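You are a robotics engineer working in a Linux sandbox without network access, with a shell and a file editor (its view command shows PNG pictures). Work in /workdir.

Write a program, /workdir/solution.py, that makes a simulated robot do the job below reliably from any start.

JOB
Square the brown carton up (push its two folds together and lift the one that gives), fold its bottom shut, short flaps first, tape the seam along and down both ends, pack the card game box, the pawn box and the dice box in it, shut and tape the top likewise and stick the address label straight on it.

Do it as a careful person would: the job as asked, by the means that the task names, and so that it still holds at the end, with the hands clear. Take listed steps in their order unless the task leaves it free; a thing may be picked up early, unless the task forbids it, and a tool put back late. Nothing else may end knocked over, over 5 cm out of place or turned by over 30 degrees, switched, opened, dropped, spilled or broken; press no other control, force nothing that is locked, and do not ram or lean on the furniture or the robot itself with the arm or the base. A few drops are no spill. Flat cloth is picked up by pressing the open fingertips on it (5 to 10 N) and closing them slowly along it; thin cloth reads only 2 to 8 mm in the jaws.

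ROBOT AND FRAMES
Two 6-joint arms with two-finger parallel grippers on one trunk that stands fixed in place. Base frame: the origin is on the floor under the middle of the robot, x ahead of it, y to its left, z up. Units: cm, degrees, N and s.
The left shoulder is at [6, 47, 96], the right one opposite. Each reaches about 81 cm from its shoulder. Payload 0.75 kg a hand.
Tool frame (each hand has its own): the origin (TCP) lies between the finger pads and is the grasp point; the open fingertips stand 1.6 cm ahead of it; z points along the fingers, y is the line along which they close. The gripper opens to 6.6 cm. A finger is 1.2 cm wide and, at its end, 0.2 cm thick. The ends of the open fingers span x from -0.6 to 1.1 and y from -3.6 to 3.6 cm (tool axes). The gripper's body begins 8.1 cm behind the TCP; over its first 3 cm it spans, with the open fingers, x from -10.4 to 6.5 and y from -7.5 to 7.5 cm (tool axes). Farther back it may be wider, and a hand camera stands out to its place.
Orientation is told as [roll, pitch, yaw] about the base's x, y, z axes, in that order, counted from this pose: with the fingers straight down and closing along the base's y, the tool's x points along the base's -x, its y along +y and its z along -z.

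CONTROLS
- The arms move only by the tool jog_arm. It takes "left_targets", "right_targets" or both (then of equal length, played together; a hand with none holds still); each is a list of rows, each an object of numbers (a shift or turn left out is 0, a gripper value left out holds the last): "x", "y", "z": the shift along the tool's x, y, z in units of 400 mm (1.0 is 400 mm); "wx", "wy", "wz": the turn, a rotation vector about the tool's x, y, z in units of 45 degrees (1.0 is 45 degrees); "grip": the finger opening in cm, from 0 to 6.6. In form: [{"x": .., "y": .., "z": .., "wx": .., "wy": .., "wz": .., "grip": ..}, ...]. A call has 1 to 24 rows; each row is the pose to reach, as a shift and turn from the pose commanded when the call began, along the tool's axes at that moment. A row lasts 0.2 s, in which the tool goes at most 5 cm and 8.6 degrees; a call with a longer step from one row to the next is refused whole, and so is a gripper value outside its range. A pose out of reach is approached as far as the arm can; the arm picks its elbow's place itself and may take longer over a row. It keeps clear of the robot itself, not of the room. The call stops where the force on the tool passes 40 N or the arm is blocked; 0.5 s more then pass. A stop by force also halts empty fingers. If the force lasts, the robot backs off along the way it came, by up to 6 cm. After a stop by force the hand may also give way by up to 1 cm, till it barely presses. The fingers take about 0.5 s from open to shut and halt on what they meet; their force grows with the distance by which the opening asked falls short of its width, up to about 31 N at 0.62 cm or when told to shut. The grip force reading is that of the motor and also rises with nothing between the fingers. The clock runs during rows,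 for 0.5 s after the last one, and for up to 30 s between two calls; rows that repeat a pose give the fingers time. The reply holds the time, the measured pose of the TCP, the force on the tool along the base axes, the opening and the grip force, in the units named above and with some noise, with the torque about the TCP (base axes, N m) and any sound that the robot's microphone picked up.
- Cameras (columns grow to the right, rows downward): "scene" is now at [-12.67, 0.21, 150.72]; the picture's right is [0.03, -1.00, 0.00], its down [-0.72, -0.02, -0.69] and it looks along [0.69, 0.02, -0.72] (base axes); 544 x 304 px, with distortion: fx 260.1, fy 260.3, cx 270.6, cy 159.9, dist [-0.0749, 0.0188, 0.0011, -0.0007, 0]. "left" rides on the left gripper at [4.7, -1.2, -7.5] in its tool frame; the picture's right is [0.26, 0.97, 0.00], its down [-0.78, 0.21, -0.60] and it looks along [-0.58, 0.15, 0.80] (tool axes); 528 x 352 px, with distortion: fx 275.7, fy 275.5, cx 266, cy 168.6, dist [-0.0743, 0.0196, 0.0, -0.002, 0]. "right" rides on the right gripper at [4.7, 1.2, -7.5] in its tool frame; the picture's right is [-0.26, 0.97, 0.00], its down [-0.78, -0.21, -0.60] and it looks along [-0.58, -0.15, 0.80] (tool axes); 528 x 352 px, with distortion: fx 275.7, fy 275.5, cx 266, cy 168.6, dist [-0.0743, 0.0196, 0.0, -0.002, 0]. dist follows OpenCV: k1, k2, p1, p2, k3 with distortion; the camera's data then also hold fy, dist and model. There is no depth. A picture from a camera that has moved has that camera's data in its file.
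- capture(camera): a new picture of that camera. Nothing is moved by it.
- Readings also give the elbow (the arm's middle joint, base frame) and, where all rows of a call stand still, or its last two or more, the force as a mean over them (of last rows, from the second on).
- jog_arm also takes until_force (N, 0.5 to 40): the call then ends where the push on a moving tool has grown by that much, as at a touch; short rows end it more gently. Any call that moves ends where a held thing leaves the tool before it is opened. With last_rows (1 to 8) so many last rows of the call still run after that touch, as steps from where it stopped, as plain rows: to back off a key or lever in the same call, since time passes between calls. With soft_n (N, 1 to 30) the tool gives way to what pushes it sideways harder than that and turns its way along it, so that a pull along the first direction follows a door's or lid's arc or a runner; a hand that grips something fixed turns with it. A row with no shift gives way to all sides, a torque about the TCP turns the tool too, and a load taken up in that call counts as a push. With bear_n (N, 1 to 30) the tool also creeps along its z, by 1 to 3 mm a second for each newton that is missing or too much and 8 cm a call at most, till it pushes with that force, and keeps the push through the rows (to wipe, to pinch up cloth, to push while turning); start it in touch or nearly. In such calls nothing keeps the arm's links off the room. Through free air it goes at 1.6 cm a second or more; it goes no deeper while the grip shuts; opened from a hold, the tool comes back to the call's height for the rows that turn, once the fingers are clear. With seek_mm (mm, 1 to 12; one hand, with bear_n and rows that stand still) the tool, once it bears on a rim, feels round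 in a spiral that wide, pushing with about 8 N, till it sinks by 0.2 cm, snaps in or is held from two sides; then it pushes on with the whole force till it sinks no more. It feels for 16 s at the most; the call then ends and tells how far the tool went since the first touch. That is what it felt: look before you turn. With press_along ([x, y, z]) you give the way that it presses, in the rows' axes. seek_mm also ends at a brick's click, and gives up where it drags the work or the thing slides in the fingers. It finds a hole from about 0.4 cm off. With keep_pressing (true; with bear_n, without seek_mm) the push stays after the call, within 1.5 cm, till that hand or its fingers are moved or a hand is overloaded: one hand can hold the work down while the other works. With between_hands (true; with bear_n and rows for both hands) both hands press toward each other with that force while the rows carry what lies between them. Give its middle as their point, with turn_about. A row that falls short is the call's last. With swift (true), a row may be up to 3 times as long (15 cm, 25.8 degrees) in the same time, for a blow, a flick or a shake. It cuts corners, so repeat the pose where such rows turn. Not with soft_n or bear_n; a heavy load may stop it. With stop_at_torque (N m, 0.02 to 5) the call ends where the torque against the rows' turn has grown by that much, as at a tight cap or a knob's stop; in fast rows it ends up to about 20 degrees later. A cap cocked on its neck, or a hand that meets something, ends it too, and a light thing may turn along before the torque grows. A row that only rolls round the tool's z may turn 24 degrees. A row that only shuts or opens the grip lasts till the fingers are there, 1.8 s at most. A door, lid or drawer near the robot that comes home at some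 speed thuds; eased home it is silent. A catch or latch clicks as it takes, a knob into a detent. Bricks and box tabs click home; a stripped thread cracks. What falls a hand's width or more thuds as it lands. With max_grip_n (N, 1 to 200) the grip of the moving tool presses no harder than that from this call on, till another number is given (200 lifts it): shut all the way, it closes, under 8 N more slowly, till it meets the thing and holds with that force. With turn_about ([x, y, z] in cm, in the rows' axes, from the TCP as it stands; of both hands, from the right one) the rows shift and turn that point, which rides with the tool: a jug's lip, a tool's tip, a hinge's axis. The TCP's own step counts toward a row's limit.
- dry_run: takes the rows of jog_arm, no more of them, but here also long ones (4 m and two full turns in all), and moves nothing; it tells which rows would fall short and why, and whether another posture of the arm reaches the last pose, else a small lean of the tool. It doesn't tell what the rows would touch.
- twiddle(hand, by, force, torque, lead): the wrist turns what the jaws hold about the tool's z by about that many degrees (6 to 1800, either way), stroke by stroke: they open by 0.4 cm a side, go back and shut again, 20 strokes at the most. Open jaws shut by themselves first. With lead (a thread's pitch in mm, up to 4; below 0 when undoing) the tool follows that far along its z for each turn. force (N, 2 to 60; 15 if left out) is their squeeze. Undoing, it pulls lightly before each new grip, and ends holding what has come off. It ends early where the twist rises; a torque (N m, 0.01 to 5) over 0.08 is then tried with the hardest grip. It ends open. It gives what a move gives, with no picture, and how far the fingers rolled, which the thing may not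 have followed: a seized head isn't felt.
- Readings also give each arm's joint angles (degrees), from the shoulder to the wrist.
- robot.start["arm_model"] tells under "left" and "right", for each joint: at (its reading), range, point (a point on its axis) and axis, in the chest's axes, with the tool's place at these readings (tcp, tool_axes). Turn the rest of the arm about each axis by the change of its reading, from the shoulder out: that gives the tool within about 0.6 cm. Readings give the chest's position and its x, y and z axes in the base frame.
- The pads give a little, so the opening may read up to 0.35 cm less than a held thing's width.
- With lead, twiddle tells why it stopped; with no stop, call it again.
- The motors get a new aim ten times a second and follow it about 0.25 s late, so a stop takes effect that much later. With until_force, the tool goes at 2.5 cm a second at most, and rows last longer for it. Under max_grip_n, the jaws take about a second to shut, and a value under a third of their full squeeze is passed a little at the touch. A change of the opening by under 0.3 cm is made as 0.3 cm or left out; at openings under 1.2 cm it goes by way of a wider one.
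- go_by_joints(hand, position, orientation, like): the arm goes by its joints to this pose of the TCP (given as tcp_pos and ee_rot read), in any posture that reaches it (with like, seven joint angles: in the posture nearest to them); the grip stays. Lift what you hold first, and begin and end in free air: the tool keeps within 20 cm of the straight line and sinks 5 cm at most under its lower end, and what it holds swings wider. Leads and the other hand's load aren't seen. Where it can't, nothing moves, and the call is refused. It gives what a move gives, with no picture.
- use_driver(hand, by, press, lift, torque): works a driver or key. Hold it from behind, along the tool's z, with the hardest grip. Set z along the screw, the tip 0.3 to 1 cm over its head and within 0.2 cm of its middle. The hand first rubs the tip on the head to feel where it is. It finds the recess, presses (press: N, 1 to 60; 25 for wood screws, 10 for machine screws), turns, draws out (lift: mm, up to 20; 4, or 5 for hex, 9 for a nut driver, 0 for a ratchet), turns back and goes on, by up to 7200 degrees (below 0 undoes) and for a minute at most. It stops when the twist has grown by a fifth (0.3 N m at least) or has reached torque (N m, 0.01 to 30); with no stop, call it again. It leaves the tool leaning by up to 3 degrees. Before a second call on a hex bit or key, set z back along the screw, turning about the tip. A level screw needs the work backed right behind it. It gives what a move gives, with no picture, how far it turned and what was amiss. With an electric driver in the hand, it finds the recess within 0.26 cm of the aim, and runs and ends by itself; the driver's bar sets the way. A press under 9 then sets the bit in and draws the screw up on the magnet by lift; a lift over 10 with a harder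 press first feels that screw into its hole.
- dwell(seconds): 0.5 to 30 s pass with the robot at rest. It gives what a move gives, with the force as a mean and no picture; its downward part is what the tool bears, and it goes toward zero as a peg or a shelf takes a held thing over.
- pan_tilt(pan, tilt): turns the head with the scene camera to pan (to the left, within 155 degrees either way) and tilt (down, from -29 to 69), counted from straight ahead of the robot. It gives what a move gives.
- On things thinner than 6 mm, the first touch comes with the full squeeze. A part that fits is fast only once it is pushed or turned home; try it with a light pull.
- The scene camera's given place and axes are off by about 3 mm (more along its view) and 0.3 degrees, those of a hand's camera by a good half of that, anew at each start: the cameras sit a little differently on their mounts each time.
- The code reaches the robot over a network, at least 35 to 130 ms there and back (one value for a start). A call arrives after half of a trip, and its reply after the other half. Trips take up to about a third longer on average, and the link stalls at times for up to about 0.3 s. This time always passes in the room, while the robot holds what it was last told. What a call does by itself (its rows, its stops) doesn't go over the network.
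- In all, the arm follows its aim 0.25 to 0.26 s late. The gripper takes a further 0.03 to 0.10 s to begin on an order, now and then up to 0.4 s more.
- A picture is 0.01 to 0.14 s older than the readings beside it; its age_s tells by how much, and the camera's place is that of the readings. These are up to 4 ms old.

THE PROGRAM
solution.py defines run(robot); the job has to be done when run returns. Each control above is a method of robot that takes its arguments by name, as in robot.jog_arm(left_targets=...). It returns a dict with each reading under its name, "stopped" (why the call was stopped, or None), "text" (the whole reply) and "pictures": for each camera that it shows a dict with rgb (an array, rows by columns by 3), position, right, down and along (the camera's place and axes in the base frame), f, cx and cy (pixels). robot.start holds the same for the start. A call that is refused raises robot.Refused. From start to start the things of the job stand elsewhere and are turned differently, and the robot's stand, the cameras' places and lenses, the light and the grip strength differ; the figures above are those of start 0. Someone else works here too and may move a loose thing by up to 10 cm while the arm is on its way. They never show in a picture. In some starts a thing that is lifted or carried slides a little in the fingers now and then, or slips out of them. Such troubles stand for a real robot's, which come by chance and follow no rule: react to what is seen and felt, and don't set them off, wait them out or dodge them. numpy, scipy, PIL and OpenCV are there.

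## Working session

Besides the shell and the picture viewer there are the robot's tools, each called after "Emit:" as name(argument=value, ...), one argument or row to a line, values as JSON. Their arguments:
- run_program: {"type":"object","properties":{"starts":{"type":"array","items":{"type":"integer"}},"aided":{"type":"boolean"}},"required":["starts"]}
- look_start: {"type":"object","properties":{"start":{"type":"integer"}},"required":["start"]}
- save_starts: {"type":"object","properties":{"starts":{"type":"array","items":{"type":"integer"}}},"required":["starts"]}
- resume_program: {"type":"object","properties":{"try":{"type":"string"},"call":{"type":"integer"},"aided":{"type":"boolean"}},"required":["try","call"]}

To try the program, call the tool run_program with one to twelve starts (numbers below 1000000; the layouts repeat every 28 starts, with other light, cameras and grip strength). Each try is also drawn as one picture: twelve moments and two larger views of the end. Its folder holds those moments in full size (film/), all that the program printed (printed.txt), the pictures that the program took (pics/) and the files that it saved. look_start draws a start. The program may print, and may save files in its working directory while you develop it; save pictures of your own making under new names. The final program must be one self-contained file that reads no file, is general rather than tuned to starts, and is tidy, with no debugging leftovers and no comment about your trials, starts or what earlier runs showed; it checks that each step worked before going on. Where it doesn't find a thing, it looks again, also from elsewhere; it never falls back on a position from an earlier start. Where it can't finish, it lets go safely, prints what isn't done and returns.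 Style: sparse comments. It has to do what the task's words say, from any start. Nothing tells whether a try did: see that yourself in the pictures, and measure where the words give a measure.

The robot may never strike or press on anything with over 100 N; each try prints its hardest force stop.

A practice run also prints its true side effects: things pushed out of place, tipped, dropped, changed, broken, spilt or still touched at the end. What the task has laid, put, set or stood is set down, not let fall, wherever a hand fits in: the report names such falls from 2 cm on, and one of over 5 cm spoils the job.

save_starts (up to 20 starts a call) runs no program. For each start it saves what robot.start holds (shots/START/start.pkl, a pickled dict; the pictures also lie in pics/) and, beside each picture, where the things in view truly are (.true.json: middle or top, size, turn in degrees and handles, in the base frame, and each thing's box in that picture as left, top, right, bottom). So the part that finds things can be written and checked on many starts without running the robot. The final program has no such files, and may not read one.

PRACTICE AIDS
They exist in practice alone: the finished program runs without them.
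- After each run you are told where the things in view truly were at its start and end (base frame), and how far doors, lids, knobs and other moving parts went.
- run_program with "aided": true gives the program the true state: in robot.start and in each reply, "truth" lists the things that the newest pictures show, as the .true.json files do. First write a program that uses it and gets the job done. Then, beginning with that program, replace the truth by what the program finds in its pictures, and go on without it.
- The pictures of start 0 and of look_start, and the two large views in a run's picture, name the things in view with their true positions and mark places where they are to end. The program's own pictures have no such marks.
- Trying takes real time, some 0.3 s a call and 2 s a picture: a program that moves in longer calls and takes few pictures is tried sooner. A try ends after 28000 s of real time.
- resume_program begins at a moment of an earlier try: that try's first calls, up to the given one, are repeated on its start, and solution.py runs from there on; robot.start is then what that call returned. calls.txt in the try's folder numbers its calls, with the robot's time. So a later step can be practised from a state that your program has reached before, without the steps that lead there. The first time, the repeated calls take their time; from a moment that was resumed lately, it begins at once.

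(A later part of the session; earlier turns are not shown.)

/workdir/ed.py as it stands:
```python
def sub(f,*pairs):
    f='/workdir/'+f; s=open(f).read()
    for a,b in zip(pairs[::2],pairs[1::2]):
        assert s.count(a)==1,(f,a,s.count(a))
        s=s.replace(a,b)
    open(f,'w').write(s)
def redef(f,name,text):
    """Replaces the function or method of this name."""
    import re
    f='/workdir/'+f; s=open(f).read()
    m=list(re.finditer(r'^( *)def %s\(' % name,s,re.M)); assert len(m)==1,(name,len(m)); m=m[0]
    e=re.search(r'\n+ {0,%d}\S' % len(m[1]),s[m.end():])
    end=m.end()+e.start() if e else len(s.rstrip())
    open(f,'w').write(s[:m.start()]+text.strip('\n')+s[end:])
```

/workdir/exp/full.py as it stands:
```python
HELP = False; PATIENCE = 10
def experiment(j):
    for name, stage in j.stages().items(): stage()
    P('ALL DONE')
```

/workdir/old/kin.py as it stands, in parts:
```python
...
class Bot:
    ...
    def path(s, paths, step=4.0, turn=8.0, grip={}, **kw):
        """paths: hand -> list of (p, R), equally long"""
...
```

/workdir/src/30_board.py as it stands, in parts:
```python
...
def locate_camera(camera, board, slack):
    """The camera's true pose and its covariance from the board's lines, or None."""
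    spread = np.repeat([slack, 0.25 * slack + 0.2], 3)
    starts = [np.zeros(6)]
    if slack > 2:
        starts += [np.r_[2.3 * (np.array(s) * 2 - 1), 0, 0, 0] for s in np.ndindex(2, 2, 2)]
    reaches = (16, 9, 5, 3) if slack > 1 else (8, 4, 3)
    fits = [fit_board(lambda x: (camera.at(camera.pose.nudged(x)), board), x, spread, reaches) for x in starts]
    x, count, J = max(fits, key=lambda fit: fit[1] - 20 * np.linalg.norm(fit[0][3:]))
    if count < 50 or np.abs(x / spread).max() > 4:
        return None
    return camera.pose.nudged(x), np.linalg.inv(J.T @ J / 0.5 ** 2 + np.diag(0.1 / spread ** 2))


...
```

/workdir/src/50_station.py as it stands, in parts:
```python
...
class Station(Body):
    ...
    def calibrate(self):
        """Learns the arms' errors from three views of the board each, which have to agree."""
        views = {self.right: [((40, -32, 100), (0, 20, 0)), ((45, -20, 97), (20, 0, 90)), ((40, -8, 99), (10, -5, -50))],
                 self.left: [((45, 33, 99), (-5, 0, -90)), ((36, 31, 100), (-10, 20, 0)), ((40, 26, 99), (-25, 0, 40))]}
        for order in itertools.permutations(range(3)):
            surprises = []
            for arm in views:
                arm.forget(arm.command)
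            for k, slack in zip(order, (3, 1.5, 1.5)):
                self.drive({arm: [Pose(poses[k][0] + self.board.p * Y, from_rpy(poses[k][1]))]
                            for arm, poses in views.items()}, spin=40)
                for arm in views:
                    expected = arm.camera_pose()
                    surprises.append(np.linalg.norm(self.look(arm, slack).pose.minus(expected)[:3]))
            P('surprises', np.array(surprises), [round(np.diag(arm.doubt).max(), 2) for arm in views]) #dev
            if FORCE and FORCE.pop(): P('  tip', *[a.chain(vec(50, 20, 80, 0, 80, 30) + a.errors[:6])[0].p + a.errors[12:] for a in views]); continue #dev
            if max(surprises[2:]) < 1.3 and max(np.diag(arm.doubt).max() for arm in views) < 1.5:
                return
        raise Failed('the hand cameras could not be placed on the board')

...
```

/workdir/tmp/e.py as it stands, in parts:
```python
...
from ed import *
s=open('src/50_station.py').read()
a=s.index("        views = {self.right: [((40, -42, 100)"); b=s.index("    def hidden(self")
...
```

```bash
cd /workdir && python3 - <<'E'
import sys; sys.path.insert(0,'/workdir')
from ed import *
sub('src/30_board.py', """    starts = [np.zeros(6)]
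    if slack > 2:
        starts += [np.r_[2.3 * (np.array(s) * 2 - 1), 0, 0, 0] for s in np.ndindex(2, 2, 2)]
""", """    starts = [np.r_[w, 0.0, 0, 0] for w in itertools.product((0, -5, 5) if slack > 2 else (0,), repeat=3)]
""")
sub('src/50_station.py', "[round(np.diag(arm.doubt).max(), 2) for arm in views]", "np.array([np.diag(arm.doubt).max() for arm in views])")
E
```

```text
(no output)
```

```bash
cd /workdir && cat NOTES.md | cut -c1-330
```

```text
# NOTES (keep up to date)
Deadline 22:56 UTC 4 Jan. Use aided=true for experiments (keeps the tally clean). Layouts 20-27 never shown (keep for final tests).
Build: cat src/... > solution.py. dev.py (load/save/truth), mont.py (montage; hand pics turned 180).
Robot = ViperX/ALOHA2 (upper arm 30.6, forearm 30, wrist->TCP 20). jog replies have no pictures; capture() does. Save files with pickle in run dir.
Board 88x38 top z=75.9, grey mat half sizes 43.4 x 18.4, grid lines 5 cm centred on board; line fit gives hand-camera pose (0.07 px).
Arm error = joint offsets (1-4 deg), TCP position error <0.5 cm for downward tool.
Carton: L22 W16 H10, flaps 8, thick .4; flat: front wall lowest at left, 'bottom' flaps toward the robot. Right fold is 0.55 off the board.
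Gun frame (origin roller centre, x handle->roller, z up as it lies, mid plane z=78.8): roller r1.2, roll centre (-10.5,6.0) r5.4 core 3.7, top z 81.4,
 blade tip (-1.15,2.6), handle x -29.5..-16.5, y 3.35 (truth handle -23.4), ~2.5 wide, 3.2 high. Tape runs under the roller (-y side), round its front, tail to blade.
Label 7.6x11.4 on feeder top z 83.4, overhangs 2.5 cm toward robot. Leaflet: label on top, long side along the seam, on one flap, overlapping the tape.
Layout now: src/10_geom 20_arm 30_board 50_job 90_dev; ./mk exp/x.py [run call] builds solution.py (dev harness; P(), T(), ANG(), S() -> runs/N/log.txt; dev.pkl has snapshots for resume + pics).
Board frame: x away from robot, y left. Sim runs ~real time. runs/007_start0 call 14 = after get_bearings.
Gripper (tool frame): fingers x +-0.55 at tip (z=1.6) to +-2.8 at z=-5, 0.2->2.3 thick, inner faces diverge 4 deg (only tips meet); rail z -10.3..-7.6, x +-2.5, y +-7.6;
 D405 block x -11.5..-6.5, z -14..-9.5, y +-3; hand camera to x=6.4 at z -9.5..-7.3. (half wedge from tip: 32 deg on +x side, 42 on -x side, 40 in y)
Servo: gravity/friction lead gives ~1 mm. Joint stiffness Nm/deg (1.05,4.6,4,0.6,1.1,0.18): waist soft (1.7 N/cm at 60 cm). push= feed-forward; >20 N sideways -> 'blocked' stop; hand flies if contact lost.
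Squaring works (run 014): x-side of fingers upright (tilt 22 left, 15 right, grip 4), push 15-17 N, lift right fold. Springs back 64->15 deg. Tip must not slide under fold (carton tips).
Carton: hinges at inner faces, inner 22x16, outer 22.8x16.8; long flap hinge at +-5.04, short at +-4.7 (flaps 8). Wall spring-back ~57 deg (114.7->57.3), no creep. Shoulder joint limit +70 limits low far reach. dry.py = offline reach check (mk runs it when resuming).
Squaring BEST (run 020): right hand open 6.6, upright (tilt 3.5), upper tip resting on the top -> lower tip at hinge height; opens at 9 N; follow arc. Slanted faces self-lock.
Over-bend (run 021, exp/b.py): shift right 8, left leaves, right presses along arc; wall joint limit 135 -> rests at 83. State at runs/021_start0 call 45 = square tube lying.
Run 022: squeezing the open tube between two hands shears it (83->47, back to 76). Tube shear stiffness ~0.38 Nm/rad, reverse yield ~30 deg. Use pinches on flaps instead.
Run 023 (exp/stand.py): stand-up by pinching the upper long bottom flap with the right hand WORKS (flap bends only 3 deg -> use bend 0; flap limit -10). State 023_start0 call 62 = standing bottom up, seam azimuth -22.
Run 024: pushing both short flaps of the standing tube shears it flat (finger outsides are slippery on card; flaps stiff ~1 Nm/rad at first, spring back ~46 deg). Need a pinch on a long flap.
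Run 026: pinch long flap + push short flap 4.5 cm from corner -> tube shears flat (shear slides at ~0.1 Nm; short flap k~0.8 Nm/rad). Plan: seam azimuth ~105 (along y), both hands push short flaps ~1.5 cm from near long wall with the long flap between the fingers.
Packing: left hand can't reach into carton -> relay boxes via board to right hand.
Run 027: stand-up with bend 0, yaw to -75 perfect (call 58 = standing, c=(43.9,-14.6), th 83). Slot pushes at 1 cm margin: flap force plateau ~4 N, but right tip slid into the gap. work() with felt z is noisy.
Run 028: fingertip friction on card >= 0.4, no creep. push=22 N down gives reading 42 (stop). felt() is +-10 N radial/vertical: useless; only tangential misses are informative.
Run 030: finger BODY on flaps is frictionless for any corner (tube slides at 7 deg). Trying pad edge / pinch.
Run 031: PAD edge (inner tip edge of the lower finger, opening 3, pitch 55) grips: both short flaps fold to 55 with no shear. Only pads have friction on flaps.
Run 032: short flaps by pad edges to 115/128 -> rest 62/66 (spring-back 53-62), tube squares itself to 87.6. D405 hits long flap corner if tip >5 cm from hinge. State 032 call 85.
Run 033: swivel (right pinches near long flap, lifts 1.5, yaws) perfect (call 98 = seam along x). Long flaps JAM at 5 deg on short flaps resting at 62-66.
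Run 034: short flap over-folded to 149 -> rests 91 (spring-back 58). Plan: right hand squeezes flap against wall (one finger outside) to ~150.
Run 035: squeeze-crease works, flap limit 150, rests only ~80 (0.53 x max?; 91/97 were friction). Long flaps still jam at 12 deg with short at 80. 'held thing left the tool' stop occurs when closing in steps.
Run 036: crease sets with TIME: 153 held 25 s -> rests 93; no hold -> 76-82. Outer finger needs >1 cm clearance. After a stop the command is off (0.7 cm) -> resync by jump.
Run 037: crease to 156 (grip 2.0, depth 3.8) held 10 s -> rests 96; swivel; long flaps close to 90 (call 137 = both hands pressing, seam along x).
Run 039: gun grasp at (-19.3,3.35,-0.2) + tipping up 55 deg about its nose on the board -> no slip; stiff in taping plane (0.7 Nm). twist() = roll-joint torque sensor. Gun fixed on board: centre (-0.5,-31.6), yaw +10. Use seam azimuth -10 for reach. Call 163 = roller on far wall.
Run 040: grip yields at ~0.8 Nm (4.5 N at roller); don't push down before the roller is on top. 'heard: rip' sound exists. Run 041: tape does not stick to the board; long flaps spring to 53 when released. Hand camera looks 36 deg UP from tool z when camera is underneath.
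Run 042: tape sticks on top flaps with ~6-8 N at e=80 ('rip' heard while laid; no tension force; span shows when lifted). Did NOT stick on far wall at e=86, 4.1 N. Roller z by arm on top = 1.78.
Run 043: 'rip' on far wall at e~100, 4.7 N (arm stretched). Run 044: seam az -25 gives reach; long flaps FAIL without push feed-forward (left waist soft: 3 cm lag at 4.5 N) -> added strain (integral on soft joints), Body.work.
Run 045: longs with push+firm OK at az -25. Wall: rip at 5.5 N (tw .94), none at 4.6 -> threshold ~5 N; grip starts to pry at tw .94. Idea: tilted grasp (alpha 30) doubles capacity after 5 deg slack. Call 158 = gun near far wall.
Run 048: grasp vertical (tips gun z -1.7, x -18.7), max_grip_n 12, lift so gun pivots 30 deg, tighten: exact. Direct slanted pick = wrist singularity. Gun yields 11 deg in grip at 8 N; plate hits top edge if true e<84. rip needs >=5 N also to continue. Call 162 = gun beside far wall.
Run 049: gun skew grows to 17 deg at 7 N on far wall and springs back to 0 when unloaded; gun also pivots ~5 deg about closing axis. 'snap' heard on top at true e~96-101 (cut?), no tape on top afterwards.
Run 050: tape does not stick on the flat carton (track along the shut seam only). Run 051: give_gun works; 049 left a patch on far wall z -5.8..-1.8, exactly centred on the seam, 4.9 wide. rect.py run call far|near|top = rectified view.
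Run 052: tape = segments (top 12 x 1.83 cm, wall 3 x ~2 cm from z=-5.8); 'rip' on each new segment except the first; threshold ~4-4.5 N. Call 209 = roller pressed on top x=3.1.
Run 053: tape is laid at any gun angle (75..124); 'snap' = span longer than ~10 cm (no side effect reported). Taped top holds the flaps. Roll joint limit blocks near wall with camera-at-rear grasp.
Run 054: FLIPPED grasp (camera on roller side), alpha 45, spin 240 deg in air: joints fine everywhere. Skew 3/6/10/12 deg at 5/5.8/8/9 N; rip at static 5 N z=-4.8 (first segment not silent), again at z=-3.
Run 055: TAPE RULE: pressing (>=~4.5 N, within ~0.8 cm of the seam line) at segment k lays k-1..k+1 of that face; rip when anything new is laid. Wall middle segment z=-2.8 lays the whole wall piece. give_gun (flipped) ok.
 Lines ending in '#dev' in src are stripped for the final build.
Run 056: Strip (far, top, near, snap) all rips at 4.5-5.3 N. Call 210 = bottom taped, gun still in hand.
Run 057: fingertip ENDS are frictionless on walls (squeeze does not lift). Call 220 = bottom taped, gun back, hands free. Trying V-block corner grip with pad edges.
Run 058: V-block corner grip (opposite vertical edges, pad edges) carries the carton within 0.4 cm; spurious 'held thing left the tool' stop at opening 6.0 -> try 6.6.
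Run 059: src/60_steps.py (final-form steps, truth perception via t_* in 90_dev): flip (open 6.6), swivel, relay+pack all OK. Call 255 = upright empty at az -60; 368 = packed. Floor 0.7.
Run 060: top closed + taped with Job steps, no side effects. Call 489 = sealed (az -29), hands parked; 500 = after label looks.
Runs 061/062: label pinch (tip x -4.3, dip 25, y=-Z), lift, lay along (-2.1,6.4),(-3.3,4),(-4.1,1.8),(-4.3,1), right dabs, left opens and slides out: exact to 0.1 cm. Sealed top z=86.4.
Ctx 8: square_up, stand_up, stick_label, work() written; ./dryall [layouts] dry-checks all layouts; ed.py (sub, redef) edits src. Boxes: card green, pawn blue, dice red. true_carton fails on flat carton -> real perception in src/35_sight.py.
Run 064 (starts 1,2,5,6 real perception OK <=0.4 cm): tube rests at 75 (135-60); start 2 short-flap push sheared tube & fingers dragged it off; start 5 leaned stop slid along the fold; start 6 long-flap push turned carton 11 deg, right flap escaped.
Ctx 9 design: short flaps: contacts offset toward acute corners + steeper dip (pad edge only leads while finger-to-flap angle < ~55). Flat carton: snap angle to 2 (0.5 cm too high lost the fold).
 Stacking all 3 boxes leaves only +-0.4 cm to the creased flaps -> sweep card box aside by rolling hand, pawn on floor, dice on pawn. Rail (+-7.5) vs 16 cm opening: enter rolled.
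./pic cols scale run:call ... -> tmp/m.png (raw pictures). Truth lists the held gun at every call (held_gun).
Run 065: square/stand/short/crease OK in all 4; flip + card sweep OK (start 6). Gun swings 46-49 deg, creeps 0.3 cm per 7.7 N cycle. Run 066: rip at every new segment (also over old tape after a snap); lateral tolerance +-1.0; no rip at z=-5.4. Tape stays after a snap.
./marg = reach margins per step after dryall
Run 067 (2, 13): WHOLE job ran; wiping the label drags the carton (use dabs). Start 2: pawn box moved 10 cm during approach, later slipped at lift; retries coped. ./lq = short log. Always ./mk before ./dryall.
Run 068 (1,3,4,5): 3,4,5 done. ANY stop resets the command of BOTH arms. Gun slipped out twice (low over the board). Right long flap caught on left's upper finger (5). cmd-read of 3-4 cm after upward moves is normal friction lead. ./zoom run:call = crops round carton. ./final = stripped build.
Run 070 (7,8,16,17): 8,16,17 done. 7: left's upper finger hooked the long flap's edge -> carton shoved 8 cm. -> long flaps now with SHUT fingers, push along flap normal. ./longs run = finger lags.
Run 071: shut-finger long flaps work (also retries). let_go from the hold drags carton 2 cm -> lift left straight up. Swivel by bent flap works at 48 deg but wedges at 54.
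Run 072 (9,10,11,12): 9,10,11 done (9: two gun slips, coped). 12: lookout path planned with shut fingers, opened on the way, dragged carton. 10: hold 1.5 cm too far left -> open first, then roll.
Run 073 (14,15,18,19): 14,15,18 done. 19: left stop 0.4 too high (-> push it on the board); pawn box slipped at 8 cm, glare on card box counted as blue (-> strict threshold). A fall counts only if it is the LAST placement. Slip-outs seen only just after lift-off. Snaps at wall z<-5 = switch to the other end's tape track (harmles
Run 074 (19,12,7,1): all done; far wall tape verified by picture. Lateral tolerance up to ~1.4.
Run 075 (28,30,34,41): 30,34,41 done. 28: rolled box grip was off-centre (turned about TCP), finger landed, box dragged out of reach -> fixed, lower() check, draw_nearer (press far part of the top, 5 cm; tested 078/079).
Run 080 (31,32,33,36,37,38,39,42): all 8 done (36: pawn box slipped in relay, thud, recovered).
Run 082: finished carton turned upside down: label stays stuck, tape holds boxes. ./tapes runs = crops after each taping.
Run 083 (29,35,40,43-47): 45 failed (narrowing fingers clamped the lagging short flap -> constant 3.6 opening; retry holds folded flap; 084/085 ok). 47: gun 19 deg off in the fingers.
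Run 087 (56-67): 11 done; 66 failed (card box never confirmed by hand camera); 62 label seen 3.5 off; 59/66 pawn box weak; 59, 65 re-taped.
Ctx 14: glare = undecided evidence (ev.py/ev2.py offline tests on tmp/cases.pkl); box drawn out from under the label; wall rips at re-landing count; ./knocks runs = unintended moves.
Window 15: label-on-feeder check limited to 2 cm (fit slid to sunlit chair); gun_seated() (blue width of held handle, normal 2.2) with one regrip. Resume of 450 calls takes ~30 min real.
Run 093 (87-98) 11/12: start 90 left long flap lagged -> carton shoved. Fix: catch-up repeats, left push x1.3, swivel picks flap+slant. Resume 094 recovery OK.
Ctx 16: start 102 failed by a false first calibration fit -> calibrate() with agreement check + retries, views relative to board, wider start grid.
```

```bash
cd /workdir && ./mk exp/full.py && ./dryall | grep -v "^1[0-9][0-9] right\|finger finger fold_long" | grep -v "^== " | head -20
```

```text
219 right tape gun 1.1 cam insist flip carry
219 right tape gun 1.1 cam insist flip carry
219 right tape gun 1.1 cam insist flip carry
33 left pawn box 1.1 cam insist square_up press
219 right tape gun 1.1 cam insist flip carry
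```

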